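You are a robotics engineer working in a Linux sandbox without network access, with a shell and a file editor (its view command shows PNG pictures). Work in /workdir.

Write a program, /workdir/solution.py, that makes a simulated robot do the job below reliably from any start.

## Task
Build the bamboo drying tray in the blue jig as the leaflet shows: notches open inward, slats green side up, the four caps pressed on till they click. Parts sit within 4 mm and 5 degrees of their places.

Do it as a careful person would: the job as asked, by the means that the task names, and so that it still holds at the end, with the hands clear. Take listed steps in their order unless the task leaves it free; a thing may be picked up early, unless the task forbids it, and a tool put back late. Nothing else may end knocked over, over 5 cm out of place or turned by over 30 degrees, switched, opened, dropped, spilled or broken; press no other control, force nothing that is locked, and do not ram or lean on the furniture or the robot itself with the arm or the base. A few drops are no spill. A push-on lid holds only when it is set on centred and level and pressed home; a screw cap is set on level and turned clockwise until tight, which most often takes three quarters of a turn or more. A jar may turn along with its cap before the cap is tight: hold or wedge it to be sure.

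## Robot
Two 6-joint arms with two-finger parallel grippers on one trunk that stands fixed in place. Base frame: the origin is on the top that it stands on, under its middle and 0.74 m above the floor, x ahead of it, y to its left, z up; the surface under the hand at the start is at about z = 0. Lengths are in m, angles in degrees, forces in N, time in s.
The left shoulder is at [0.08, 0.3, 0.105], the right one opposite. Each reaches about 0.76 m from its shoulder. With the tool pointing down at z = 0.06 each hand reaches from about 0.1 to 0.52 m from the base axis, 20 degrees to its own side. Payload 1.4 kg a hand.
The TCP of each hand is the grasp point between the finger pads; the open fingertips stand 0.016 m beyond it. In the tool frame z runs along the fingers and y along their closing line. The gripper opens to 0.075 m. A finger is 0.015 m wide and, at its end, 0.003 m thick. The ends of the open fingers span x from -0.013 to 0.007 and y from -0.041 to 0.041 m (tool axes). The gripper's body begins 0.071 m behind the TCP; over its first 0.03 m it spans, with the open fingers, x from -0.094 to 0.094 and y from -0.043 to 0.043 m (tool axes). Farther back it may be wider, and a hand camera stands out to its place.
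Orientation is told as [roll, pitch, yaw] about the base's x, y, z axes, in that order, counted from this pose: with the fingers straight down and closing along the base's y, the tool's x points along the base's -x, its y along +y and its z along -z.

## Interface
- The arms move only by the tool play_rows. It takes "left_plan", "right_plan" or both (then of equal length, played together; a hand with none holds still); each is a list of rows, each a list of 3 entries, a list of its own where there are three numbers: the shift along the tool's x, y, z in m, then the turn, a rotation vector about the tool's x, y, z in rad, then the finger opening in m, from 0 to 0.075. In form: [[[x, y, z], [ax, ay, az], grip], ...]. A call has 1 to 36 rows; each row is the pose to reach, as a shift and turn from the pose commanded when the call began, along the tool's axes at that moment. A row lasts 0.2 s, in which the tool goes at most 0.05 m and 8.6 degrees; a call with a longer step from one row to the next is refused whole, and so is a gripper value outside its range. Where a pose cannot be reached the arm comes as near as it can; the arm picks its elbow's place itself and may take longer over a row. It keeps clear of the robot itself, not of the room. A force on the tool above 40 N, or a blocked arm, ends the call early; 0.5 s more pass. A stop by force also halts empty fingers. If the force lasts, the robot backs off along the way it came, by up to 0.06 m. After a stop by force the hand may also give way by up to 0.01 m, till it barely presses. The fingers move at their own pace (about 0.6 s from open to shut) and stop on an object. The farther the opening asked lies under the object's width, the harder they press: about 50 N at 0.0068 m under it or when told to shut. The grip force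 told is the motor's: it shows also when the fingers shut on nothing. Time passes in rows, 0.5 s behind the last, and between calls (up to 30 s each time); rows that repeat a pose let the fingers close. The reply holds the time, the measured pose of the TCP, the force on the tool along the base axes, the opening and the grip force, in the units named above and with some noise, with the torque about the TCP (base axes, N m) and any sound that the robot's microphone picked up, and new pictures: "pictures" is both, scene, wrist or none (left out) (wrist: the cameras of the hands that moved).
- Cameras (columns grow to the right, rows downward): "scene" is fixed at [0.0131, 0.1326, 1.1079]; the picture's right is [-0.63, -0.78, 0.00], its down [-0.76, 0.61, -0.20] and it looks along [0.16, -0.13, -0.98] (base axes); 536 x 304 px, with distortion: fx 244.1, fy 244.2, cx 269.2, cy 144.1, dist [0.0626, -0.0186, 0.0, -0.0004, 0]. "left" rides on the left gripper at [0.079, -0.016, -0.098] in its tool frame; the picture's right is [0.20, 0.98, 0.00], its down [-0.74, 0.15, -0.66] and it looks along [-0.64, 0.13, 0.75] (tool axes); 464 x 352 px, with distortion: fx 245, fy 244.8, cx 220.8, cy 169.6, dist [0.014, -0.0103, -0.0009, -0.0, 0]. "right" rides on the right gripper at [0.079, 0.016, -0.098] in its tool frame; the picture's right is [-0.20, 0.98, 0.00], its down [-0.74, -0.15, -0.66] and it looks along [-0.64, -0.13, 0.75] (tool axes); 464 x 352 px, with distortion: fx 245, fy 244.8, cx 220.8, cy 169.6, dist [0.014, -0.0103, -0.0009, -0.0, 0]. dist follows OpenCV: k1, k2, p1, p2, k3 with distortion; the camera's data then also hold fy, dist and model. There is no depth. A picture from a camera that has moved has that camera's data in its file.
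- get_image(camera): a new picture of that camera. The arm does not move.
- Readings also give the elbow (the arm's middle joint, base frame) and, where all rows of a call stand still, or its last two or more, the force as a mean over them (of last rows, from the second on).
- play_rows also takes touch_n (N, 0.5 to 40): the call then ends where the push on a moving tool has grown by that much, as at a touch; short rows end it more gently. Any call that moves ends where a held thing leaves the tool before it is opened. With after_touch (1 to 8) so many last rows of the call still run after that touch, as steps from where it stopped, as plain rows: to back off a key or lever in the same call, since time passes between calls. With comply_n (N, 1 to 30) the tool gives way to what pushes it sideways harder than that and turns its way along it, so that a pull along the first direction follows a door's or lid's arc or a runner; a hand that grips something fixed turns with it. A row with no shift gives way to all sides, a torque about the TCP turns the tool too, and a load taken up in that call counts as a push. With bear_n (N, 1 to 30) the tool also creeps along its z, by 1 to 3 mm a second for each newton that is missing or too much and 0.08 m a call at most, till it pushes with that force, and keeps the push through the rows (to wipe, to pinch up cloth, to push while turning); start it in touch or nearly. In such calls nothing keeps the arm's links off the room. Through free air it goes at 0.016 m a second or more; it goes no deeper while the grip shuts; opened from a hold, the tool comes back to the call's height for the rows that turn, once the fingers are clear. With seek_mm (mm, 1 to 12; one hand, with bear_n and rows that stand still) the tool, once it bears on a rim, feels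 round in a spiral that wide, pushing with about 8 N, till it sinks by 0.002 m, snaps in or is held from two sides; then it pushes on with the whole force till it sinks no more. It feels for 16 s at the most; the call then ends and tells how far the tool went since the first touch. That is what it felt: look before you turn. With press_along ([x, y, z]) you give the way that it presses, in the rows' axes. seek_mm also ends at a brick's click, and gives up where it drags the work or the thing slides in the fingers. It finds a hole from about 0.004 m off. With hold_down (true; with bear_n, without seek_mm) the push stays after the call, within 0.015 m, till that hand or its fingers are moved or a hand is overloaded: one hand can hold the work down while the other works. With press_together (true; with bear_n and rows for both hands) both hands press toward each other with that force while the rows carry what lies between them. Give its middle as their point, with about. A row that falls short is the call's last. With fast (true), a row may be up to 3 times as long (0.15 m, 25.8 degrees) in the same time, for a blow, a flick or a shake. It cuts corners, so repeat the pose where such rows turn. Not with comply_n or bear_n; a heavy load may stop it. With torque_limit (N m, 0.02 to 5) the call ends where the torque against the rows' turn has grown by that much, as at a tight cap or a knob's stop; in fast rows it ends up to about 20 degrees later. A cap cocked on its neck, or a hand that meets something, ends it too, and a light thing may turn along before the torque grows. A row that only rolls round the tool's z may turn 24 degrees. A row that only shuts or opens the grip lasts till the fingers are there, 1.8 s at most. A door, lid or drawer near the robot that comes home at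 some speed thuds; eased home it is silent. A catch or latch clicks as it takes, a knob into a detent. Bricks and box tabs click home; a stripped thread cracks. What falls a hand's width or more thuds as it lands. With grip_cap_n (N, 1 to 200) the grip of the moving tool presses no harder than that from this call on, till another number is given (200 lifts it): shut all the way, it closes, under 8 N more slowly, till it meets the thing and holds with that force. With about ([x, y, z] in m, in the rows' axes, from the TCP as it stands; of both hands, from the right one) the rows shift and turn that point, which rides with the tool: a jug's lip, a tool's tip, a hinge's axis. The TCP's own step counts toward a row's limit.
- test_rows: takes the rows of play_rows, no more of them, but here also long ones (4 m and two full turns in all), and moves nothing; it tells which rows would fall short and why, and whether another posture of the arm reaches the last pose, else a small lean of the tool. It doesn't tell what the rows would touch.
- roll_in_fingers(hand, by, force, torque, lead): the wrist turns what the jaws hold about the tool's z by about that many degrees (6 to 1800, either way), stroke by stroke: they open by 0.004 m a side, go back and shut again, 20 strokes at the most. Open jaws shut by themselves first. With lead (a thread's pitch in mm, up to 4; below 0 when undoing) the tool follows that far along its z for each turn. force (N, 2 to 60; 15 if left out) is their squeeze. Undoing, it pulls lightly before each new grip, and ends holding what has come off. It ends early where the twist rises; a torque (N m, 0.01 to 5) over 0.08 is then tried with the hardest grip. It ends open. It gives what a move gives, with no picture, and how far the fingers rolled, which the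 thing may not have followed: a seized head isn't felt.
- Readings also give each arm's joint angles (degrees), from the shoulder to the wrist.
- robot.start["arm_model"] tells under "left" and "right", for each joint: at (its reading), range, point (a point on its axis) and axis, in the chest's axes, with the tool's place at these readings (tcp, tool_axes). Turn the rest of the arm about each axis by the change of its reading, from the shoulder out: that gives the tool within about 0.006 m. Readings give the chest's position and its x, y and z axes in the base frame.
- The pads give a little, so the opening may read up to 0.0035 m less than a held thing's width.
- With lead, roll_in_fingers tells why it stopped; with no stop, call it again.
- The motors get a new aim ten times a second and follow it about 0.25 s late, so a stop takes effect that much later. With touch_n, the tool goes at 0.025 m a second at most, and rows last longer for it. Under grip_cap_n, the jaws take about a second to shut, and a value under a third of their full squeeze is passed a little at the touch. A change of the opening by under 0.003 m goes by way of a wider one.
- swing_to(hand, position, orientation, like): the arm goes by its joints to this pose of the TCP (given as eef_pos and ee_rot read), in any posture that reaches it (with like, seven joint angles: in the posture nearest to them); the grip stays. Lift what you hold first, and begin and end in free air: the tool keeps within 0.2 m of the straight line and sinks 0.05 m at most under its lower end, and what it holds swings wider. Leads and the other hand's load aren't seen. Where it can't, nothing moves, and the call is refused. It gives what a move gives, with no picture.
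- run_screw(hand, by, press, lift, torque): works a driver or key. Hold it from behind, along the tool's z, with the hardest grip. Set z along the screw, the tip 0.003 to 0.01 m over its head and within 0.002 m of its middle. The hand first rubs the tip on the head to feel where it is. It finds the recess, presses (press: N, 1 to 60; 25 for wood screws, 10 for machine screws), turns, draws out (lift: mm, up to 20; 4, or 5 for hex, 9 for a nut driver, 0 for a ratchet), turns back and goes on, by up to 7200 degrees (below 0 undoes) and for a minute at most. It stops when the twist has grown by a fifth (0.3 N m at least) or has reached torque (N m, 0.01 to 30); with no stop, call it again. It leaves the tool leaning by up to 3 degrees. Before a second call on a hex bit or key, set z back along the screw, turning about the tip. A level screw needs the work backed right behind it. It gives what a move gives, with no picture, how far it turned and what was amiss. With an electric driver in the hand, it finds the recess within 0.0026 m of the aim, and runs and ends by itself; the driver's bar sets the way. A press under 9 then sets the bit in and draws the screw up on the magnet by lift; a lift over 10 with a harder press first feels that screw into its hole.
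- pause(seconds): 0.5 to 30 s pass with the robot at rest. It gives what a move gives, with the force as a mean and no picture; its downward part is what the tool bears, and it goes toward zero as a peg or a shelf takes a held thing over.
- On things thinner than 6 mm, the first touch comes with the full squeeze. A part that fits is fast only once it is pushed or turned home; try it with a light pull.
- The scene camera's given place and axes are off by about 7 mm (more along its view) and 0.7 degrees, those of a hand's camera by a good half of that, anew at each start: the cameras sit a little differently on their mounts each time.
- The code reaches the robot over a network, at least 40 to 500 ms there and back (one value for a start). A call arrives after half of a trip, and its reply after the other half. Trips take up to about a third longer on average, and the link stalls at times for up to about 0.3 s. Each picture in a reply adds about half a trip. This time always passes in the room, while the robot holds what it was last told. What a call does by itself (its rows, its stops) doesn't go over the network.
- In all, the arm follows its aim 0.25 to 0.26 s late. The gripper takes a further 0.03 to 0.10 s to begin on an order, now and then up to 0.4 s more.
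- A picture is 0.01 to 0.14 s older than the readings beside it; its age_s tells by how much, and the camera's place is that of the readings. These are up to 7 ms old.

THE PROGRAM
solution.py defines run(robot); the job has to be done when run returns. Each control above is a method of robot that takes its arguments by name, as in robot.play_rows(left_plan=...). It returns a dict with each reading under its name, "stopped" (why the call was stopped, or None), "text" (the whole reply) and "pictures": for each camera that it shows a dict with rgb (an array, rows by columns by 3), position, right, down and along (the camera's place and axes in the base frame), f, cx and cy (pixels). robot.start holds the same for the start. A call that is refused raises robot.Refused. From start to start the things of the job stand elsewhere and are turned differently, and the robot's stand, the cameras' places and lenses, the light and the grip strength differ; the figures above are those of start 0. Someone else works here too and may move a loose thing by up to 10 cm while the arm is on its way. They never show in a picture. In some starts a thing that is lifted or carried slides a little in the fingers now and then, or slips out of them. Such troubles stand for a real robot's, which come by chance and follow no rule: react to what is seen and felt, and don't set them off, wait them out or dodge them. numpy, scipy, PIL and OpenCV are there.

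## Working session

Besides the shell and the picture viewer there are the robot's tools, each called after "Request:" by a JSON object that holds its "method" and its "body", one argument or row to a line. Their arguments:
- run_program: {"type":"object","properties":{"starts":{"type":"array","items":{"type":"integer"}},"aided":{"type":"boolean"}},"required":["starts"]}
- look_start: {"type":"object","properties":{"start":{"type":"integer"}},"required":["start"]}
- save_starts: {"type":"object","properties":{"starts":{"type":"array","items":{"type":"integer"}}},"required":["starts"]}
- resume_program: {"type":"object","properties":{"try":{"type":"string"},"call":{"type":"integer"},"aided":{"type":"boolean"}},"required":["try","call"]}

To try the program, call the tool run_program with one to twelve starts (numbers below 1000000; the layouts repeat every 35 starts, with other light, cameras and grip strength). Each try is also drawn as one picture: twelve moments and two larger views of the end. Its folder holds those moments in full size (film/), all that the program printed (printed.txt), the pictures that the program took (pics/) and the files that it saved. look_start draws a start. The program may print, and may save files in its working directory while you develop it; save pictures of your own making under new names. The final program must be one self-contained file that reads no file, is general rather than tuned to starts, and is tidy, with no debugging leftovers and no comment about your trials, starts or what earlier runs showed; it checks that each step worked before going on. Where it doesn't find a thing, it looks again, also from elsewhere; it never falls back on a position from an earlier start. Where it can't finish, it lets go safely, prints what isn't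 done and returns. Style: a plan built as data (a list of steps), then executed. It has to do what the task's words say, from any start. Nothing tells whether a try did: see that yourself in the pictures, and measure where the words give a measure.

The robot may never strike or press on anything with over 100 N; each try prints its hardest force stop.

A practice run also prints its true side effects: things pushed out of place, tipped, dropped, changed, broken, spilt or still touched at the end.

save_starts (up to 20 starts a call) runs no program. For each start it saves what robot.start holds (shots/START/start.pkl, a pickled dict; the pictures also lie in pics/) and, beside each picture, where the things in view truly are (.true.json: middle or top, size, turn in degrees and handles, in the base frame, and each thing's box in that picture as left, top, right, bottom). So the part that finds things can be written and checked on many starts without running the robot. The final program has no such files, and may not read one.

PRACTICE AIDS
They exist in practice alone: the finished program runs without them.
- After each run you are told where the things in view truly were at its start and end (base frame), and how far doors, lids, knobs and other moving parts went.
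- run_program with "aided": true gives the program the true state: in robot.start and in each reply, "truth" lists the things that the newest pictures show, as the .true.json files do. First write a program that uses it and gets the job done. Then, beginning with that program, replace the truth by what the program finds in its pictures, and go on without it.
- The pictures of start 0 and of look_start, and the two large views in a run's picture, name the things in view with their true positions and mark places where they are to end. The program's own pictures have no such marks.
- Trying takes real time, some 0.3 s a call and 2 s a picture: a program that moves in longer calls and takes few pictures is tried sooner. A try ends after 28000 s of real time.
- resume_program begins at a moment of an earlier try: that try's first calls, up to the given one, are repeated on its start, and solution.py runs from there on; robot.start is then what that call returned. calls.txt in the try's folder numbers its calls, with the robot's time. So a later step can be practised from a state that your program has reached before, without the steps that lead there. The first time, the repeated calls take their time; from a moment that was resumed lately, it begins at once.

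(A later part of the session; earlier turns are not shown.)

```bash
cd /workdir; cat src/f_room.py src/g_hand.py
```

```text
# ---------------------------------------------------------------- room for the hands

def finger_points():
    """Points on a finger's lower end, y from its jaw outward."""
    points = []
    for z in np.array([14.9, 12, 9, 5, 0, -6, -12]) * MM:
        x0, x1, inner, outer = (np.interp(-z, -FINGER[:, 0], FINGER[:, k]) for k in range(1, 5))
        points += [(x, y, z) for x in np.linspace(x0, x1, int((x1 - x0) / (4 * MM)) + 2) for y in (inner, outer)]
    return np.array(points)


def body_points():
    """Points on the rest of the hand: the camera, the fingers' roots, the palm and the wrist."""
    camera = product((0.068, 0.09), (-0.03, -0.015, 0, 0.015, 0.03), (-0.09, -0.11))
    roots = [(x, s * (0.015 + np.interp(-z, -FINGER[:, 0], FINGER[:, 4])), z) for z in (-0.025, -0.04, -0.055)
             for x in np.linspace(np.interp(-z, -FINGER[:, 0], FINGER[:, 1]), 0.006, 6) for s in (-1, 0, 1)]
    palm = product(np.linspace(-0.094, 0.006, 8), np.linspace(-0.043, 0.043, 7), [-0.066])
    wrist = product((-0.08, -0.044, -0.01), (-0.035, 0, 0.035), (-0.13, -0.2))
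    return np.array([*camera, *roots, *palm, (0.01, 0, -0.11), (0.025, 0, -0.11), (0.045, 0, -0.11), *wrist])


FINGER_POINTS, BODY_POINTS = finger_points(), body_points()
BODY_CORNERS = BODY_POINTS[ConvexHull(BODY_POINTS).vertices]
FEET = [(lathe(0, [(0.045, 0), (0.045, 0.16)], HAND), foot * [1, 1, 0]) for foot in SHOULDER.values()]
FEET += [(lathe(0, [(0.06, 0), (0.06, 0.7)], HAND), TRUNK[0])]


def jaw_points(opening):
    return np.vstack([(FINGER_POINTS + [0, opening / 2, 0]) * [1, s, 1] for s in (1, -1)])


class Room:
    """The robot's feet and the parts that lie about, but for one or only one: as solids, and as heights."""

    def __init__(self, belief, without=None, only=None):
        base = belief.arms["right"].base_pose()
        parts = [part for part in ([only] if only else belief.parts) if part is not without and not part.holder]
        placed = [(solid, part.pose) for part in parts for solid in part.form.shape.solids]
        placed += [(solid, base @ pose(foot)) for solid, foot in FEET]
        self.solids = [(apply(T, solid.corners), solid.bounds @ inverse(T)) for solid, T in placed]
        self.height = np.zeros(CELLS, np.float32)
        for corners, _ in sorted(self.solids, key=lambda solid: solid[0][:, 2].max()):
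            cover(self.height, corners, float(corners[:, 2].max()))
        self.wide = grown(self.height, 8 * MM)

    def gap(self, poses, points):
        """The least height of these points over what lies under them or close beside."""
        world = apply(poses, points)
        return (world[..., 2] - self.wide[cells_of(world)]).min(-1)

    def clearance(self, poses, points, enough=0.01):
        """The least distance of these points from any solid; below zero inside one."""
        world = apply(poses, points)
        least, low, high = np.full(len(world), enough), world.min(1) - enough, world.max(1) + enough
        for corners, planes in self.solids:
            near = ((corners.max(0) > low) & (corners.min(0) < high)).all(1)
            if near.any():
                least[near] = np.minimum(least[near], (world[near] @ planes[:, :3].T + planes[:, 3]).max(-1).min(-1))
        return least

    def resting(self, form, T):
        """How a part comes to rest if it is let down over this place."""
        T, half = levelled(T, 0), form.length / 2 - 3 * MM
        along, slopes = np.linspace(-half, half, 60), np.linspace(-0.4, 0.4, 161) * (form.kind != "cap")
        heights = self.height[cells_of(apply(T, along[:, None] * [1, 0, 0]))]
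        middles = (heights - slopes[:, None] * along).max(1) + 1e-4 * np.abs(slopes)
        return raised(T, middles.min()) @ pose(axes=turn((0, -np.arctan(slopes[middles.argmin()]), 0)))


def risk(foreign, poses, points=BODY_CORNERS):
    """How deep these points may reach into foreign things, with a margin."""
    world = apply(poses, points)
    height = foreign[cells_of(world)]
    return ((height > 0) * np.maximum(height + 0.02 - world[..., 2], 0)).max(-1)


# ---------------------------------------------------------------- choosing grasps

OPEN = 0.075
NEVER, RELAY_COST, DRAG_COST = 1000.0, 3.0, 9.0
PAD = np.array([0.0005, 0, 0.009])
TIP_HEIGHT = {"batten": 3 * MM, "rail": 2.5 * MM, "slat": 2 * MM, "strip": 2 * MM, "cap": 4 * MM}


def tilted(tilt):
    """Tool axes with the camera looking along +x and the fingers leaning that way."""
    return pose(axes=turn((0, -tilt, 0)) @ TOOL_DOWN)


def pivot(degrees):
    """A turn about the pads, in the tool's frame."""
    return about(PAD, (0, degrees * DEG, 0))


@cache
class Grasps:
    """The ways to hold a part of some form, as poses of the tool in the part's frame."""

    def __init__(self, form):
        half, rows = form.length / 2, []
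        behind, tilts = [half], [-15, 0, 10, 20, 28, 36, 42, 47, 51]
        if form.kind == "cap":
            tilts += [54] + [-25, -35] * form.tipped
        else:
            behind = np.r_[0.011, np.arange(0.02, half + 0.001, 0.0175), half + 0.02, 2 * half - 0.03]
        for tilt, back, way in product(tilts, behind, form.likes if form.round else (np.eye(4), HALF_TURN)):
            axes = tilted(tilt * DEG)
            height = max(TIP_HEIGHT[form.kind] - apply(axes, FINGER_POINTS)[:, 2].min(),
                         3 * MM - apply(axes, BODY_POINTS)[:, 2].min())
            tool = pose((back - half - apply(axes, [PAD])[0, 0], 0, height)) @ axes
            # The camera should see the part's near end while the part is fitted.
            end = inverse(tool) @ [-half, 0, form.height, 1]
            hidden = np.arctan2(0.079 - end[0], end[2] + 0.098) < 9 * DEG
            carry = 0.3 * (abs(back - half) / 0.06) ** 2 + ((tilt - 18) / 45) ** 2 + (back < 0.02 < half)
            fitting = 2.5 * hidden + (max(tilt - (15 if form.round else 25), 0) / 10) ** 2 + (max(10 - tilt, 0) / 20) ** 2
            rows.append((way @ tool, apply(way, [[back - half, 0, 0]])[0], carry, fitting + 3 * (back < 0.03 < half)))
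        self.tools, self.points, self.carry, self.fitting = (np.array(column) for column in zip(*rows))


@dataclass
class Move:
    """What is done with a part at one go: "fit", "lay", "tip", "hand over" or "press" after a grasp;
    "drag" or "steady" with the shut fingertips."""
    way: str
    cost: float
    part: Part
    side: str
    tool: np.ndarray
    opening: float = 0.0
    target: np.ndarray = None


class Planner:
    """Finds the cheapest way to bring a part to its place, by way of resting places if need be."""

    def __init__(self, belief, foreign, bare, part):
        self.arms, self.foreign, self.bare = list(belief.arms.values()), foreign, bare
        self.part, self.form, self.grasps = part, part.form, Grasps(part.form)
        self.room, self.own = Room(belief, without=part), Room(belief, only=part)

    def reach_costs(self, tools):
        """For each arm and each pose of the tool: how awkward it is to get there."""
        costs = np.full((len(self.arms), *tools.shape[:-2]), 2 * NEVER)
        for cost, arm in zip(costs, self.arms):
            room = arm.joints(tools)[1] / DEG
            able = room > 2
            chosen = tools[able]
            above = arm.joints(raised(chosen, 0.04))[1] / DEG
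            gap = self.room.gap(chosen, BODY_CORNERS)
            cost[able] = (np.maximum(1 - room[able] / 12, 0) ** 2 * 2 + np.clip(1 - above / 4, 0, 3) * 0.3
                          + np.clip(1 - gap / 0.015, 0, 1) ** 2 * 3 + NEVER * (gap < MM) + 100 * risk(self.foreign, chosen))
        return costs

    def crowding(self, tools):
        """How tight it is round the fingers, with the least opening that suits and takes in nothing else."""
        openings = np.minimum(self.form.width + np.array([2, 4, 6, 9, 13, 20, 30, 42, 60]) * MM, OPEN)
        own, others = (np.array([room.clearance(tools, jaw_points(opening), 6 * MM) for opening in openings])
                       for room in (self.own, self.room))
        gaps = np.minimum(own, np.minimum.accumulate(others))
        gap, body = gaps.max(0), np.minimum(self.own.gap(tools, BODY_POINTS), self.room.gap(tools, BODY_POINTS))
        cost = 6 * (1 - gap / (6 * MM)) ** 4 + 3 * np.maximum(1 - body / 0.012, 0) ** 2
        return cost + NEVER * ((gap < -MM) | (body < 0)), openings[gaps.argmax(0)]

    @cached_property
    def starts(self):
        """For each arm and grasp: its cost, the angle by which the part swings as the jaws shut, and their opening."""
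        grasps, T = self.grasps, self.part.pose
        best = np.full((len(self.arms), len(grasps.tools)), NEVER)
        swings, openings = np.zeros(best.shape), np.zeros(best.shape)
        for swing in np.array([0] if self.form.kind == "cap" else [0, -15, 15, -30, 30, -45, 45]) * DEG:
            swung, halfway = (np.array([T @ about(point, angle * UP) for point in grasps.points]) for angle in (swing, swing / 2))
            tools = swung @ grasps.tools
            cost = self.reach_costs(tools) + grasps.carry + (2.5 + abs(swing) / (20 * DEG)) * (swing != 0)
            for failed in self.part.failed:
                cost += 4 * np.exp(-(np.linalg.norm((tools - failed)[:, :3] * [2, 2, 2, 50], axis=(1, 2))) ** 2)
            able = (cost < best).any(0)
            if not able.any():
                continue
            crowding, opening = np.zeros((2, len(tools)))
            crowding[able], opening[able] = self.crowding(tools[able])
            if swing:
                outline = self.form.underside() + 5 * MM * UP
                for poses in (swung[able], halfway[able]):
                    crowding[able] += 4 * ((self.room.clearance(poses, outline) < MM) | (risk(self.foreign, poses, outline) > 0))
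            better = (cost + crowding < best) & able
            best, swings, openings = (np.where(better, new, old) for new, old in
                                      ((cost + crowding, best), (swing, swings), (opening, openings)))
        return best, swings, openings

    def goal_costs(self, goals):
        """For each arm, each of these poses and each grasp: the cost of fitting the part there."""
        tools = goals[:, None] @ self.grasps.tools
        costs = self.reach_costs(tools) + self.grasps.fitting
        if self.form.round:
            costs += [(arm.joints(tools)[0][..., 5] / (50 * DEG)) ** 2 for arm in self.arms]
        able = (costs < NEVER).any(0)
        if able.any():
            fingers = self.room.clearance(tools[able], jaw_points(self.form.width + 6 * MM))
            costs[:, able] += NEVER * (fingers < MM) + 3 * np.maximum(1 - self.room.gap(tools[able], BODY_POINTS) / 0.012, 0) ** 2
        return costs

    def resting_places(self):
        """Poses on the table or on the jig where the part can lie with room round it, and how doubtful each is."""
        chance = np.random.default_rng(len(self.part.failed))
        spots = np.array([flat(*row) for row in chance.uniform([-0.2, -0.4, -np.pi], [0.27, 0.38, np.pi], (12000, 3))])
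        cells = cells_of(apply(spots, self.form.underside(0.015, 0.022)))
        level = spots[:, 2, 3] = self.room.height[cells].max(1)
        middle = np.abs(apply(spots, self.form.corners() * [0.5, 1, 0])[..., :2]) < [0.09, 0.11]
        on_jig = (np.abs(level - JIG_TOP) < 0.1 * MM) & middle.all((1, 2))
        unknown = np.where(on_jig, 0, 1 - self.bare[cells].mean(1))
        doubt = 3 * (unknown > 0) + 30 * unknown + NEVER * (~on_jig & (level > 0) | (self.foreign[cells].max(1) > 0))
        best = np.argsort(doubt, kind="stable")[:900]
        return spots[best], doubt[best]

    def move(self, way, onward, targets=None):
        """The cheapest grasp, given what each arm and grasp costs from there on and where it brings the part."""
        costs, swings, openings = self.starts
        arm, k = at = np.unravel_index((costs + onward).argmin(), costs.shape)
        tool = about(self.grasps.points[k], swings[at] * UP) @ self.grasps.tools[k]
        return Move(np.broadcast_to(way, costs.shape)[at], (costs + onward)[at], self.part, self.arms[arm].side, tool,
                    openings[at], None if targets is None else targets[at])

    def barred(self, side):
        """A cost for each arm that rules out all but this one, if one is named."""
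        return np.array([[NEVER * (side not in (None, arm.side))] for arm in self.arms])

    def move_to(self, goals, side=None):
        """The first move on the way to any of these poses, where the hand on this side is to fit the part."""
        if not self.form.tipped:
            way, costs = "fit", self.goal_costs(goals) + self.barred(side)[:, None]
        elif self.form.kind == "cap":
            way, (goals, costs) = "tip", self.tipping()
        else:
            return self.hand_over()
        onward, targets, ways = costs.min(1), goals[costs.argmin(1)], np.full(costs[:, 0].shape, way)
        if (self.starts[0] + onward).min() > RELAY_COST + 1.5 and self.starts[0].min() < NEVER:
            spots, doubt = self.resting_places()
            rest = self.reach_costs(spots[:, None] @ self.grasps.tools)
            for _ in range(2):
                from_spot = (rest + (onward + self.grasps.carry)[:, None]).min((0, 2)) + doubt + RELAY_COST
                by_spot = rest + from_spot[:, None]
                better = by_spot.min(1) < onward
                onward, ways[better], targets[better] = np.minimum(onward, by_spot.min(1)), "lay", spots[by_spot.argmin(1)[better]]
        return self.move(ways, onward, targets)

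    def aside(self, goals):
        """Where to lay down the part that is held, to take it again; and the pivot that the hand needs for that."""
        spots, doubt = self.resting_places()
        onward = np.zeros((2, 1)) if self.form.tipped else self.goal_costs(goals).min(1)
        rest = self.reach_costs(spots[:, None] @ self.grasps.tools) + self.grasps.carry
        doubt += np.minimum((rest + onward[:, None]).min((0, 2)), rest.min((0, 2)) + 2 * RELAY_COST)
        doubt += 3 * np.linalg.norm(spots[:, :3, 3] - self.part.pose[:3, 3], axis=1)
        leans = np.array([0, -8, 8, -16, 16, -28, 28])
        tools = spots[:, None] @ inverse(self.part.own_pose()) @ np.array([pivot(lean) for lean in leans])
        costs = self.reach_costs(tools)[self.arms.index(self.part.holder)] + doubt[:, None] + np.abs(leans) / 2
        spot, lean = np.unravel_index(costs.argmin(), costs.shape)
        return spots[spot], leans[lean]

    def tipping(self):
        """Poses in which a cap is pitched so far that it falls on its next face, and the costs of setting it there."""
        spots, doubt = self.resting_places()
        pitched = pose(axes=turn((0, -62 * DEG, 0)))
        targets = spots @ raised(pitched, MM - apply(pitched, self.form.corners())[:, 2].min())
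        doubt += 5 * np.linalg.norm(spots[:, :2, 3], axis=1)
        return targets, self.reach_costs(targets[:, None] @ self.grasps.tools) + doubt[:, None]

    def meeting(self, giver, held):
        """How the other hand takes the part over so that it holds it upright: the cost, the giver's pose, the grasp."""
        upright, held = UPRIGHT[self.form.kind], held @ self.form.upright
        grasps, first = Grasps(upright), self.arms.index(giver)
        theirs = np.vstack([jaw_points(upright.width), jaw_points(upright.width + 0.03), BODY_POINTS])
        mine = cKDTree(np.vstack([jaw_points(self.form.width), jaw_points(self.form.width + 0.02), BODY_POINTS]))
        apart = mine.query(apply(held @ grasps.tools, theirs))[0].min(1)
        rows = np.random.default_rng(0).uniform([0.24, -0.05, 0.16, -180, -15, -180], [0.4, 0.05, 0.22, 180, 15, 180], (5000, 6))
        places = np.tile(np.eye(4), (len(rows), 1, 1))
        places[:, :3, 3], places[:, :3, :3] = rows[:, :3], Rotation.from_euler("xyz", rows[:, 3:], degrees=True).as_matrix()

        def cost(number, tools):
            """Each hand should point toward the other's side."""
            inward = -np.sign(SHOULDER[self.arms[number].side][1]) * tools[..., 1, 2]
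            return self.reach_costs(giver.base_pose() @ tools)[number] + 20 * np.maximum(0.6 - inward, 0)

        giving = cost(first, places @ inverse(held))
        best = np.argsort(giving)[:300]
        costs = (giving[best, None] + cost(1 - first, places[best, None] @ grasps.tools) + grasps.carry
                 + 8 * np.maximum(1 - apart / 0.03, 0) ** 2 + NEVER * (apart < 0.01))
        place, k = np.unravel_index(costs.argmin(), costs.shape)
        return costs.min(), giver.base_pose() @ places[best[place]] @ inverse(held), grasps.tools[k]

    def hand_over(self):
        """The move that takes a tipped part so that the other hand can take it over."""
        costs = self.starts[0]
        onward = np.full(costs.shape, NEVER)
        for arm, k in zip(*np.unravel_index(np.argsort(costs, axis=None)[:24], costs.shape)):
            if costs[arm, k] < (costs + onward).min() - 1:
                onward[arm, k] = self.meeting(self.arms[arm], inverse(self.grasps.tools[k]))[0]
        return self.move("hand over", onward)

    def touch(self, way, tools, costs):
        """The cheapest move that sets the shut fingertips on the part, with one of these poses of the tool."""
        world = self.part.pose @ tools
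        body = np.minimum(self.own.gap(world, BODY_POINTS), self.room.gap(world, BODY_POINTS))
        costs = costs + self.reach_costs(world) + 3 * np.maximum(1 - body / 0.012, 0) ** 2
        costs += NEVER * (self.room.clearance(world, jaw_points(0)) < 0)
        arm, k = at = np.unravel_index(costs.argmin(), costs.shape)
        return Move(way, costs[at], self.part, self.arms[arm].side, tools[k])

    def steady(self, side, other):
        """The move with which the hand on this side holds a strip down, well away from the other hand's pose."""
        tips, shifts = Grasps(UPRIGHT["cap"]), np.array([-0.09, -0.06, -0.03, 0.03, 0.06, 0.09])
        tools = np.vstack([pose((x, 0, self.form.height - TIP_HEIGHT["cap"])) @ tips.tools for x in shifts])
        world = self.part.pose @ tools
        apart = cKDTree(apply(other, BODY_POINTS)).query(apply(world, BODY_CORNERS))[0].min(1)
        costs = np.tile(tips.carry, len(shifts)) + 10 * np.maximum(1 - apart / 0.12, 0) ** 2 + NEVER * (apart < 0.04)
        return self.touch("steady", tools, costs - 8 * np.linalg.norm(world[:, :2, 3] - other[:2, 3], axis=1) + self.barred(side))

    def drag(self):
        """The move that draws the part out of a tight spot, under the shut fingertips."""
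        tools = raised(self.grasps.tools, self.form.height - TIP_HEIGHT[self.form.kind])
        move, T, outline = self.touch("drag", tools, 5 * self.grasps.carry), self.part.pose, self.form.underside() + 5 * MM * UP
        ways = 0.03 * UPRIGHT["cap"].likes[:, :3, 0]
        room = sum(self.room.clearance(np.array([pose(share * way) @ T for way in ways]), outline, 0.03) for share in (0.3, 0.6, 1))
        move.target = pose(ways[room.argmax()]) @ T
        return move


# ---------------------------------------------------------------- moving an arm

TRAVEL_HEIGHT = 0.088
PARKED = np.array([0, -25, 105, 75, 0, 0]) * DEG
# Shaking the joints by about their friction's dead band lets them come to rest on their aim.
SHAKE = np.array([0.5, 0.8, -0.5, 0.8, 0.8, 0.8]) * DEG


class Trouble(Exception):
    """A step went wrong in a way that another attempt may mend."""


class Hand:
    def __init__(self, robot, belief, side, foreign):
        self.robot, self.belief, self.side, self.arm, self.foreign = robot, belief, side, belief.arms[side], foreign
        self.aim = self.sent = self.arm.q
        self.bias, self.grip, self.reply, self.parked, self.clicked = np.zeros(6), OPEN, robot.start, False, False

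    @property
    def tool(self):
        return self.arm.tool()[0]

    @property
    def load(self):
        return next((part for part in self.belief.parts if part.holder is self.arm), None)

    @property
    def foot(self):
        return apply(self.arm.base_pose(), [SHOULDER[self.side]])[0] * [1, 1, 0]

    def play(self, path, picture=False, **options):
        """Sends joint aims, one a row, with rows put in between where a step is long.  Tells what cut it short."""
        aims = [self.sent]
        for q in np.array(path) + self.bias:
            step = step_to(forward(self.side, aims[-1])[0], forward(self.side, q)[0])
            angle = max(np.linalg.norm(step[3:]), np.abs(q - aims[-1]).max())
            aims += list(np.linspace(aims[-1], q, int(max(np.linalg.norm(step[:3]) / 0.035, angle / (7 * DEG))) + 2)[1:])
        self.parked, self.aim = False, path[-1]
        for first in range(1, len(aims), 36):
            origin, chunk = inverse(forward(self.side, self.sent)[0]), aims[first:first + 36]
            steps = [step_to(np.eye(4), origin @ forward(self.side, q)[0]) for q in chunk]
            rows = [[step[:3].tolist(), step[3:].tolist(), float(self.grip)] for step in steps]
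            extra = {"pictures": "wrist"} if picture and first + 36 >= len(aims) else {}
            self.hear(self.robot.play_rows(**{self.side + "_plan": rows}, **extra, **options))
            self.sent, stop = chunk[-1], self.reply["stopped"] or "out of reach" in self.reply["text"] and "out of reach"
            if stop or options:
                log("   STOP", stop, self.reply["text"].split("time_s")[0], self.reply["text"].split("chest axes")[-1])
                self.stay()
            if stop:
                return stop
        return None

    def hear(self, reply):
        self.reply = reply
        self.clicked |= any(sound in str(reply.get("heard")) for sound in ("snap", "click"))
        for arm in self.belief.arms.values():
            arm.read(reply)

    def stay(self):
        """Makes the pose where the arm stands the commanded one, as after a stop that is not known."""
        self.aim = self.sent = self.arm.q
        reading = [self.reply[f"{self.side}_{name}"] for name in ("eef_pos", "ee_rot", "joint angles")]
        with suppress(self.robot.Refused):
            self.hear(self.robot.swing_to(hand=self.side, position=reading[0], orientation=reading[1], like=reading[2]))

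    def go(self, path, picture=False):
        stop = self.play(path, picture)
        if stop:
            raise Trouble(f"the {self.side} arm was stopped: {stop}")

    def set_grip(self, opening, picture=False):
        self.grip = float(np.clip(opening, 0, OPEN))
        self.go([self.aim] * 4, picture)

    def outline(self):
        """Points on the fingers, the hand and its load."""
        points = [jaw_points(self.grip)[::5], BODY_CORNERS]
        if self.load:
            points.append(apply(self.load.own_pose(), self.load.form.underside()))
        return np.vstack(points)

    def within_reach(self, T, wary=False):
        """Joint angles for this pose, shifted toward the shoulder or else away as far as the arm or foreign things ask."""
        inward = (self.foot - T[:3, 3]) * [1, 1, 0]
        tries = np.tile(T, (50, 1, 1))
        tries[:, :3, 3] += np.r_[0:30, -1:-21:-1][:, None] * 0.005 * inward / np.linalg.norm(inward)
        room = np.minimum(self.arm.joints(tries)[1], DEG) - (wary and risk(self.foreign, tries, self.outline()))
        q = self.arm.joints(tries[np.argmax(room >= room.max() - 0.1 * DEG)])[0]
        return np.clip(q, LIMITS[:, 0] + DEG / 2, LIMITS[:, 1] - DEG / 2)

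    def line(self, A, B, pace=0.012):
        step = step_to(A, B)
        count = int(max(np.linalg.norm(step[:3]), 0.15 * np.linalg.norm(step[3:])) / pace) + 1
        return [self.within_reach(nudged(A, step * (i + 1) / count)) for i in range(count)]

    def aloft(self, T):
        """The pose raised till the fingers and their load pass over all parts."""
        return raised(T, max(0, TRAVEL_HEIGHT - apply(T, self.outline())[:, 2].min()))

    def arc(self, A, B):
        """A path round the arm's foot along which a level load stays level."""
        foot = self.foot

        def polar(T):
            x, y, z = T[:3, 3] - foot
            ahead = -T[:3, 0] @ [1, 1j, 0]
            heading = np.arctan2(y, x) + np.angle(ahead / (x + 1j * y))
            return np.array([np.arctan2(y, x), np.hypot(x, y), z, heading]), turn(-heading * UP) @ T[:3, :3]

        (a, axes_a), (b, axes_b) = polar(A), polar(B)
        tilt = step_to(pose(axes=axes_a), pose(axes=axes_b))[3:]
        count = int(np.abs(np.r_[(b - a) * [12, 35, 35, 9], tilt * 9]).max()) + 1
        path = []
        for share in np.arange(1, count + 1) / count:
            swing, radius, z, heading = a + share * (b - a)
            position = foot + [radius * np.cos(swing), radius * np.sin(swing), z]
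            T = pose(position, turn(heading * UP) @ turn(share * tilt) @ axes_a)
            path.append(self.within_reach(self.aloft(T), wary=True))
        return path

    def travel(self, T, picture=False):
        """Up, across and down to this pose; it ends at rest."""
        here = self.arm.tool_at(self.aim)
        up = self.line(here, self.aloft(here))
        across = self.arc(self.arm.tool_at(up[-1]), self.arm.tool_at(self.within_reach(self.aloft(T))))
        over = self.line(self.arm.tool_at(across[-1]), self.aloft(T))
        down = self.line(self.arm.tool_at(over[-1]), T)
        self.go(up + up[-1:] + across + over + down + down[-1:] * 2, picture)

    def glide(self, T, picture=False, pace=0.008):
        path = self.line(self.arm.tool_at(self.aim), T, pace)
        self.go(path + path[-1:] * 2, picture)

    def settle(self, *poses, picture=False, pace=0.006, shake=1.0):
        """Goes through poses nearby with shaking joints, so that it keeps to the line and comes to rest on the last."""
        path = []
        for A, B in zip([self.arm.tool_at(self.aim), *poses], poses):
            path += path[-1:] * 3 + self.line(A, B, pace)
        widths = np.r_[np.full(len(path), 0.55), np.linspace(shake, 0, int(14 * shake) + 1)]
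        path += path[-1:] * (len(widths) - len(path))
        self.go([q + SHAKE * width * (-1) ** (len(path) - i) for i, (q, width) in enumerate(zip(path, widths))], picture)
        log("   settle", np.round((self.arm.q - self.aim) / DEG, 2), np.round(step_to(poses[-1], self.tool)[:3] / MM, 1))
        if shake == 1:
            self.bias = np.clip(self.bias + 0.5 * np.clip(self.aim - self.arm.q, -DEG, DEG), -DEG, DEG)

    def withdraw(self):
        """Opens the jaws and draws them straight back."""
        self.set_grip(max(self.grip, self.arm.opening + 0.02))
        self.glide(self.tool @ pose((0, 0, -0.07)))

    def park(self):
        if not self.parked:
            self.travel(self.arm.tool_at(PARKED))
            self.parked = True
```

```bash
cd /workdir; cat src/h_eyes.py; cat src/a_geometry.py
```

```text
# ---------------------------------------------------------------- looking

SEEN = 0.42
VIEWS = np.array([flat(0, 0, swing * DEG) @ flat(radius, 0, roll * DEG, z) @ tilted(tilt * DEG)
                  for swing, radius, roll, (tilt, z) in
                  product(range(-96, 97, 8), np.arange(0.18, 0.55, 0.06), range(-105, 106, 35),
                          ((0, 0.11), (15, 0.17), (20, 0.11), (28, 0.22)))])


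@dataclass
class Shot:
    hand: Hand
    reply: dict
    picture: Picture
    clear: np.ndarray

    def sharpness(self, points):
        return sharpness(self.picture, self.clear, self.picture.pose, points)[0]


class Eyes:
    """Finds the jig and the parts, and keeps their poses up to date."""

    def __init__(self, robot):
        self.robot, self.belief = robot, Belief(robot.start, flat(-0.3, 0.1, 0))
        self.foreign, self.bare = np.zeros(CELLS, np.float32), np.zeros(CELLS, np.uint8)
        self.hands = {side: Hand(robot, self.belief, side, self.foreign) for side in SHOULDER}
        self.lenses, self.clear, self.chance = {}, {}, np.random.default_rng(0)
        # Where lost parts may lie, and where parts were looked for in vain: forms with poses.
        self.hints, self.ghosts = [], []

    def use(self, side):
        for other in self.hands.values():
            if other.side != side:
                other.park()
        return self.hands[side]

    def picture(self, hand):
        pictures = hand.reply.get("pictures") or {}
        if hand.side not in pictures:
            pictures = self.robot.get_image(camera=hand.side)["pictures"]
        return Picture(pictures[hand.side])

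    def look(self, hand, part, guesses, enough=SEEN):
        """Corrects the state from the hand's picture if it shows the part near one of these poses.

        Each guess is a pose, its doubt, and by how much better it must fit than the first.
        """
        picture, number, fits = self.picture(hand), self.belief.parts.index(part), []

        def attempt(T, doubt, handicap):
            with self.belief.supposing():
                part.anchor = T
                part.loosen(doubt)
                self.belief.state.loosen(hand.arm.play, spread([0.3 * DEG * (handicap > 0)] * 6))
                fit = self.belief.fit(hand.arm, picture)
                offset = picture.offset(number, part.form) if part.kind != "cap" else 0
                shifted = part.own_pose(fit.mean) @ pose((offset, 0, 0)), doubt + spread([MM] * 3, [0] * 3), handicap
            fits.append((fit.score(part) - handicap, fit, T, abs(offset) > 2.5 * MM and shifted))
            log("    try", round(fit.score(part), 2), "offset", round(offset / MM), "shows %.2f" % picture.shows(number))
            return fit.score(part)

        for guess in guesses:
            if attempt(*guess) > 0.65 + 2 * guess[2]:
                break
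        shifted = max(fits, key=lambda row: row[0])[3]
        if shifted:
            attempt(*shifted)
        _, fit, T, _ = max(fits, key=lambda row: row[0])
        log("   look %.2f" % fit.overall, [round(float(row[1].score(part)), 2) for row in fits], "took", [row[1] for row in fits].index(fit), fit.scores.get(part, (0, 0))[1])
        if fit.overall < SEEN or fit.score(part) < enough:
            return False
        part.anchor = T
        self.belief.accept(fit)
        return True

    def spot(self, hand, part, size):
        """Whether the picture shows a part that lies free about where it is thought to."""
        return self.look(hand, part, [(part.pose, part.form.doubt_at(part.pose, each), handicap)
                                      for each, handicap in ((size, 0), (size, 0.04), (9 * MM, 0.1))])

    def has_shifted(self, hand, part):
        """Whether a small part looks otherwise in the fingers than it did when it was taken."""
        picture = self.picture(hand)
        picture.pose = hand.arm.camera(self.belief.state.mean)[0]
        middle = picture.pixels(picture.local(apply(part.pose, [0.65 * part.form.height * UP])))[0]
        return picture.moved_since(part.as_taken, middle)

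    def tell_ends(self, hand, part):
        """Turns a part round in the belief, if its two ends differ and the picture fits that better."""
        if len(part.form.likes) == 1:
            picture, scores = self.picture(hand), []
            for T in (part.pose, part.pose @ HALF_TURN):
                with self.belief.supposing():
                    part.put(T, part.form.doubt_at(T, 2 * MM))
                    scores.append(self.belief.fit(hand.arm, picture).score(part))
            log("   ends", np.round(scores, 2))
            if scores[1] > scores[0] + 0.04:
                part.put(T, part.form.doubt_at(T, 2 * MM))

    def calibrate(self):
        """Learns from the fingers how each camera sits, and draws the arms back."""
        for side, hand in self.hands.items():
            if side not in self.clear:
                self.belief.accept(self.belief.fit(hand.arm, self.picture(hand), fingers=True))
                hand.grip = 0.0
                inward = hand.aim + [-np.sign(SHOULDER[side][1]) * 8 * DEG, -4 * DEG, 0, 0, 0, 0]
                hand.go([inward, PARKED, PARKED, PARKED], picture=True)
                hand.parked = True
                picture = self.lenses[side] = self.picture(hand)
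                picture.pose = hand.arm.camera(self.belief.state.mean)[0]
                self.clear[side] = past_fingers(picture, hand.arm.bodies(hand.tool))

    def scene_chart(self):
        for hand in self.hands.values():
            hand.park()
        picture, chart = Picture(self.robot.get_image(camera="scene")["pictures"]["scene"]), Chart()
        picture.pose = self.belief.arms["right"].base_pose() @ picture.pose
        chart.add(picture, past_robot(picture, self.belief.arms.values()))
        return chart

    def hand_chart(self):
        self.foreign[:] = self.scene_chart().foreign()
        return self.chart(self.tour(self.table_points((0, 0), 0.4), 8, 0.2))

    def chart(self, shots, level=0.0):
        chart = Chart(level)
        for shot in shots:
            with self.belief.recalling(shot.hand.arm, shot.reply):
                shot.picture.pose = shot.hand.arm.camera(self.belief.state.mean)[0]
            chart.add(shot.picture, shot.clear)
        return chart

    def viewpoints(self, points, sides=SHOULDER):
        """All safe poses to look from, with their cameras' places and how sharply each shows these points."""
        room, views, cameras, sharp = Room(self.belief), [], [], []
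        for side in sides:
            hand = self.hands[side]
            tools = hand.arm.base_pose() @ pose(SHOULDER[side] * [1, 1, 0]) @ VIEWS
            tools = tools[(hand.arm.joints(tools)[1] > 2 * DEG) & (room.gap(tools, BODY_POINTS) > 0.03)
                          & (risk(self.foreign, tools) == 0)]
            camera = tools @ inverse(hand.tool) @ hand.arm.camera(self.belief.state.mean)[0]
            views += [(side, T) for T in tools]
            cameras.append(camera[:, :3, 3])
            sharp += [sharpness(self.lenses[side], self.clear[side], some, points)[0].astype(np.float32)
                      for some in np.array_split(camera, 30)]
        return views, np.vstack(cameras), np.vstack(sharp)

    def best_views(self, views, worth, count):
        """The worthiest views, unlike each other."""
        tools = np.array([T for _, T in views])
        for _ in range(count):
            side, T = views[worth.argmax()]
            worth = worth * (1 - 0.8 * np.exp(-(((tools - T)[:, :3] * [1, 1, 1, 10]) ** 2).sum((1, 2))))
            yield side, T

    def shoot(self, side, T):
        hand = self.use(side)
        here = hand.arm.tool_at(hand.aim)
        if hand.grip > 0 and hand.aloft(here)[2, 3] > here[2, 3] + 5 * MM:
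            hand.glide(hand.aloft(here))
        hand.grip = 0.0
        hand.travel(T, picture=True)
        picture = self.picture(hand)
        picture.pose = hand.arm.camera(self.belief.state.mean)[0]
        return Shot(hand, hand.reply, picture, self.clear[side] & past_robot(picture, self.belief.arms.values(), hand.arm))

    def learn(self, shot, part=None, enough=0.55):
        """Corrects the state from a shot, if that fits well enough."""
        with self.belief.recalling(shot.hand.arm, shot.reply):
            fit = self.belief.fit(shot.hand.arm, shot.picture)
            if fit.score(part) > enough:
                self.belief.accept(fit)
        return fit

    def find_jig(self, chart):
        """Sets the frame on the jig, roughly from a chart and then exactly from each hand."""
        found = chart.find(UPRIGHT["jig"])
        if not found:
            raise Trouble("the jig is not to be seen")
        # The jig looks the same both ways round; take the way that faces ahead.
        frame = found[0] if found[0][0, 0] > 0 else found[0] @ HALF_TURN
        for arm in self.belief.arms.values():
            arm.anchor = inverse(frame) @ arm.anchor
        self.foreign[:] = self.scene_chart().foreign()
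        shots = []
        for side in self.hands:
            views, _, sharp = self.viewpoints(UPRIGHT["jig"].shape.samples[::40, :3], [side])
            tries = (self.shoot(*view) for view in self.best_views(views, np.minimum(sharp, 0.5).sum(1), 7))
            good = list(islice((shot for shot in tries if self.learn(shot).overall > 0.55), 3))
            if len(good) < 2:
                raise Trouble(f"the {side} camera does not find the jig")
            shots += good
        return shots

    def in_play(self, points):
        """Whether a part could lie at these points."""
        reach = np.min([np.linalg.norm(points - hand.foot, axis=-1) for hand in self.hands.values()], 0)
        ahead = points[..., 0] > self.hands["left"].foot[0] - 0.1
        return (reach < 0.76) & ahead & (np.abs(points[..., 1]) < 0.47) & (self.foreign[cells_of(points)] == 0)

    def table_points(self, centre, radius):
        points = GRID[::12, ::12].reshape(-1, 3)
        return points[self.in_play(points) & (np.linalg.norm(points[:, :2] - centre, axis=1) < radius)]

    def tour(self, points, count, enough, shots=()):
        """Takes so many more shots, chosen to show all these points sharply, and each from several sides."""
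        views, _, sharp = self.viewpoints(points)
        sharp = np.clip(sharp - 0.2, 0, enough) * self.chance.uniform(0.85, 1, (len(views), 1)).astype(np.float32)
        seen, tools, chosen = np.zeros(len(points), np.float32), np.array([T for _, T in views]), []
        for shot in shots:
            seen = np.maximum(seen, np.clip(shot.sharpness(points) - 0.2, 0, enough))
        fresh = np.ones(len(views))
        for _ in range(count):
            best = ((np.maximum(sharp - seen, 0) + 0.03 * sharp).sum(1) * fresh).argmax()
            chosen.append(views[best])
            seen = np.maximum(seen, sharp[best])
            fresh *= 1 - 0.8 * np.exp(-(((tools - tools[best])[:, :3] * [1, 1, 1, 8]) ** 2).sum((1, 2)))
        chosen.sort(key=lambda view: (self.hands[view[0]].parked, view[0], self.hands[view[0]].arm.joints(view[1])[0][0]))
        shots = list(shots)
        for view in chosen:
            shots.append(self.shoot(*view))
            self.learn(shots[-1])
        return shots

    def survey(self, centre=(0, 0), radius=1.0, shots=(), untouched=False):
        """Looks over the table round a point and finds the parts that are missing; untouched ones lie upright on it."""
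        shots = self.tour(self.table_points(centre, radius), round(4 + 12 * radius), 0.3 if radius > 0.3 else 0.6, shots)
        charts = [self.chart(shots, level) for level in ([0] if untouched else [0, 0.022, 0.044])]
        for kinds in (("slat", "rail", "batten", "strip"), ("cap",)):
            forms = [form for kind in kinds if self.belief.missing(kind) for form in FORMS[kind]
                     if not (untouched and form.tipped)]
            guesses = [guess for form, chart in product(forms, charts) for guess in self.guesses(form, chart, centre, radius)]
            self.identify(guesses + [hint for hint in self.hints if hint[0] in forms], shots)
        for shot in shots:
            self.learn(shot, enough=0.5)
        self.bare[:] = np.where(charts[0].sharp > 0.2, charts[0].bare(), self.bare)
        return charts[0]

    def guesses(self, form, chart, centre, radius):
        """The poses, on the table or on what stands there, in which a chart may show a part of this form."""
        room = Room(self.belief)
        places = [T for T in chart.find(form, self.belief.parts, centre, radius) if self.in_play(T[:3, 3])]
        places = places[:len(self.belief.missing(form.kind)) + 4]
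        places += [T for T in (room.resting(form, T) for T in places) if T[2, 3] > MM]
        return [(form, T @ way) for T in places if abs(T[2, 3] + form.height - CHART_HEIGHT - chart.level) < 0.014
                for way in ([np.eye(4), HALF_TURN] if len(form.likes) == 1 else [np.eye(4)])]

    def identify(self, guesses, shots):
        """Tries these forms and poses against the pictures, and keeps what fits best."""
        trials = []
        for form, T in guesses:
            rating, T = self.trial(self.belief.missing(form.kind)[0], form, T, shots)
            in_vain = sum(ghost is form and np.linalg.norm((T - there)[:3, 3]) < 0.01 for ghost, there in self.ghosts)
            trials.append((rating - 0.15 * in_vain - 0.03 * form.tipped - 0.03 * (T[2, 3] > MM), form, T))
        for rating, form, T in sorted(trials, key=lambda trial: -trial[0]):
            core = form.underside(-4 * MM, -4 * MM) * [0.8, 1, 1] + (min(form.height, 0.016) - 3 * MM) * UP
            log("  trial", form.kind, FORMS[form.kind].index(form), round(rating, 2), T[:3, 3].round(3), round(yaw_of(T) / DEG), len(self.belief.missing(form.kind)))
            if rating > SEEN and self.belief.missing(form.kind) and Room(self.belief).clearance(T[None], core)[0] > 0:
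                self.belief.missing(form.kind)[0].put(T, form.doubt_at(T, 3 * MM), form=form)
                log("  FOUND")

    def trial(self, part, form, T, shots):
        """How well the part, put about here, fits the pictures that show the place best; and where it then lies."""
        points, ratings = apply(T, form.underside()), [(0, 4)]
        with self.belief.supposing():
            part.put(T, form.doubt_at(T, 6 * MM), form=form)
            for shot in sorted(shots, key=lambda shot: -np.sqrt(shot.sharpness(points)).sum())[:3]:
                score, count = self.learn(shot, part, SEEN).scores.get(part, (0, 0))
                if count:
                    share = shot.picture.shows(self.belief.parts.index(part))
                    ratings.append((score * min(share / 0.7, 1) + 0.2 * (share - 1), count))
                if count > 40 and max(ratings)[0] < 0.1:
                    break
                part.loosen(form.lying(1.5 * MM))
            T = part.pose
        rating, count = np.array(ratings).T
        return np.average(rating, weights=count), T

    def search(self):
        """Looks for the parts that were lost from sight, in ever wider circles round where they may be."""
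        while self.hints:
            form, T = self.hints[0]
            for radius in (0.17, 0.3, 1.0):
                if self.belief.missing(form.kind) and len(self.table_points(T[:2, 3], radius)):
                    self.survey(T[:2, 3], radius)
            self.hints = [hint for hint in self.hints if hint[0].kind != form.kind]

    def side_views(self, hand, part):
        """Poses from which this hand's camera sees the part from its side, where a raised end shows."""
        points = apply(part.pose, part.form.ends + part.form.height * UP)
        views, cameras, sharp = self.viewpoints(np.vstack([points, points.mean(0) + 0.02 * UP]), [hand.side])
        rays = points[None] - cameras[:, None]
        oblique = np.abs(rays @ part.pose[:3, 1]) / np.linalg.norm(rays, axis=2)
        way = np.linalg.norm((np.array([T for _, T in views]) - hand.tool)[:, :3] * [1, 1, 1, 4], axis=(1, 2))
        worth = (sharp.min(1) + 0.05 * sharp.mean(1)) * (0.1 + np.minimum(oblique, 0.55).min(1)) / (4 + way)
        return self.best_views(views, worth, 2)


"""Builds the bamboo drying tray in the blue jig.

Everything is reckoned in the jig's frame: origin on the table under its middle, x along the battens,
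y along the rails.  One Kalman filter holds the poses of the parts and the errors of both arms and their
cameras; each picture corrects it by fitting the edges of the known shapes.  The job is a list of steps
(make_plan), each of which is carried out, looked at, and done again if it did not work.
"""
from contextlib import contextmanager, suppress
from dataclasses import dataclass
from functools import cache, cached_property
from itertools import dropwhile, islice, product

import cv2
import numpy as np
from scipy.linalg import block_diag
from scipy.spatial import ConvexHull, cKDTree
from scipy.spatial.transform import Rotation

MM, DEG = 0.001, np.pi / 180
UP = np.array([0.0, 0.0, 1.0])
TOOL_DOWN = np.diag([-1.0, 1.0, -1.0])


# ---------------------------------------------------------------- poses

def turn(vector):
    return cv2.Rodrigues(np.asarray(vector, float))[0]


def pose(position=(0, 0, 0), axes=np.eye(3)):
    T = np.eye(4)
    T[:3, :3], T[:3, 3] = axes, position
    return T


def flat(x, y, yaw, z=0.0):
    return pose((x, y, z), turn((0, 0, yaw)))


HALF_TURN = flat(0, 0, np.pi)


def inverse(T):
    return pose(-T[:3, :3].T @ T[:3, 3], T[:3, :3].T)


def apply(T, points):
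    return np.asarray(points) @ np.swapaxes(T[..., :3, :3], -1, -2) + T[..., None, :3, 3]


def nudged(T, step):
    """The pose shifted by step[:3] and turned about its own origin by step[3:]."""
    return pose(T[:3, 3] + step[:3], turn(step[3:]) @ T[:3, :3])


def step_to(A, B):
    return np.r_[B[:3, 3] - A[:3, 3], Rotation.from_matrix(B[:3, :3] @ A[:3, :3].T).as_rotvec()]


def raised(T, height):
    return pose((0, 0, height)) @ T


def about(point, vector):
    """A turn about this point."""
    return pose(point, turn(vector)) @ pose(-np.asarray(point))


def yaw_of(T):
    return np.arctan2(T[1, 0], T[0, 0])


def levelled(T, z):
    return flat(T[0, 3], T[1, 3], yaw_of(T), z)


def twists(origin, axes=np.eye(3)):
    """Columns: the twists, about the world's origin, of shifts along and turns about these axes."""
    return np.block([[axes, np.cross(origin, axes.T).T], [np.zeros((3, 3)), axes]])


def spread(*deviations):
    return np.diag(np.hstack(deviations) ** 2)


# ---------------------------------------------------------------- the arm's kinematics (base frame)

SHOULDER = {"left": np.array([0.06, 0.3, 0.105]), "right": np.array([0.06, -0.3, 0.105])}
OFFSET, UPPER_ARM, FOREARM, WRIST, BEND = 0.02, 0.2641, 0.2522, 0.0739, 13.75 * DEG
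TCP_FROM_WRIST = np.array([0.0439, 0.0, 0.1663])
TRUNK = np.array([[0, 0, 0], [0, 0, 0.08], [-0.15, 0, 0.7]])
LIMITS = np.array([[-148, 148], [-88, 118], [2, 175], [-88, 88], [-88, 88], [-118, 118]]) * DEG


def forward(side, q):
    """The tool's pose at these joint angles, with a point on and the direction of each joint's axis."""
    out, across = np.array([np.cos(q[0]), np.sin(q[0]), 0]), np.array([-np.sin(q[0]), np.cos(q[0]), 0])
    upper, fore, link, x0 = (out * np.sin(a) + UP * np.cos(a) for a in
                             (q[1], q[1] + q[2] - BEND, q[1:4].sum(), q[1:4].sum() + np.pi / 2))
    points = np.cumsum([SHOULDER[side], OFFSET * out, UPPER_ARM * upper, FOREARM * fore, WRIST * link, 0 * UP], 0)
    z = link * np.cos(q[4]) + across * np.sin(q[4])
    y0 = across * np.cos(q[4]) - link * np.sin(q[4])
    axes = np.array([x0 * np.cos(q[5]) + y0 * np.sin(q[5]), y0 * np.cos(q[5]) - x0 * np.sin(q[5]), z]).T
    return pose(points[5] + axes @ TCP_FROM_WRIST, axes), points, np.array([UP, across, across, across, -x0, z])


def joints_for(side, T):
    """Joint angles for tool poses, and how far the elbow stays bent (below zero: out of reach)."""
    x, z = T[..., :3, 0], T[..., :3, 2]
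    wrist = T[..., :3, 3] - T[..., :3, :3] @ TCP_FROM_WRIST - SHOULDER[side]
    swing = np.arctan2(wrist[..., 1], wrist[..., 0])
    c, s = np.cos(swing), np.sin(swing)
    pitch = np.arctan2(c * z[..., 0] + s * z[..., 1], z[..., 2]) % (2 * np.pi)
    r = np.hypot(wrist[..., 0], wrist[..., 1]) - OFFSET - WRIST * np.sin(pitch)
    h = wrist[..., 2] - WRIST * np.cos(pitch)
    k = (r * r + h * h - UPPER_ARM ** 2 - FOREARM ** 2) / (2 * UPPER_ARM * FOREARM)
    elbow = np.arccos(np.clip(k, -1, 1))
    lift = np.arctan2(r, h) - np.arctan2(FOREARM * np.sin(elbow), UPPER_ARM + FOREARM * np.cos(elbow))
    x0 = np.stack([c * np.cos(pitch), s * np.cos(pitch), -np.sin(pitch)], -1)
    lean = np.arcsin(np.clip(c * z[..., 1] - s * z[..., 0], -1, 1))
    roll = np.arctan2((np.cross(x0, x) * z).sum(-1), (x0 * x).sum(-1))
    q = np.stack([swing, lift, elbow + BEND, pitch - lift - elbow - BEND, lean, roll], -1)
    return q, np.where(k < 1, elbow, 1 - k)


def body_gap(side, q, T):
    """The room to spare between arm and trunk, hand and upper arm, and hand and the other arm when parked."""
    foot, out = SHOULDER[side], np.stack([np.cos(q[..., 0]), np.sin(q[..., 0]), 0 * q[..., 0]], -1)
    reach = OFFSET + UPPER_ARM * np.sin(q[..., 1]) + FOREARM * np.sin(q[..., 1] + q[..., 2] - BEND)
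    reach = reach + WRIST * np.maximum(np.sin(q[..., 1:4].sum(-1)), 0)
    nearest = foot + np.minimum(np.maximum(-out @ foot, 0), reach)[..., None] * out
    gaps = [np.linalg.norm(nearest[..., :2], axis=-1) - 0.11]
    upper = out * np.sin(q[..., 1:2]) + UP * np.cos(q[..., 1:2])
    camera, palm = np.moveaxis(apply(T, [[0.079, 0, -0.098], [-0.02, 0, -0.09]]), -2, 0)
    for point, least in ((camera, 0.082), (palm, 0.105)):
        point = np.maximum(point - foot - OFFSET * out, [-9, -9, 0])
        along = np.maximum((point * upper).sum(-1, keepdims=True), 0)
        gaps.append(np.linalg.norm(point - along * upper, axis=-1) - least)
    gaps.append(np.hypot(np.maximum(palm[..., 0] - 0.27, 0), palm[..., 1] + foot[1]) - 0.18)
    return np.minimum.reduce(gaps)
```

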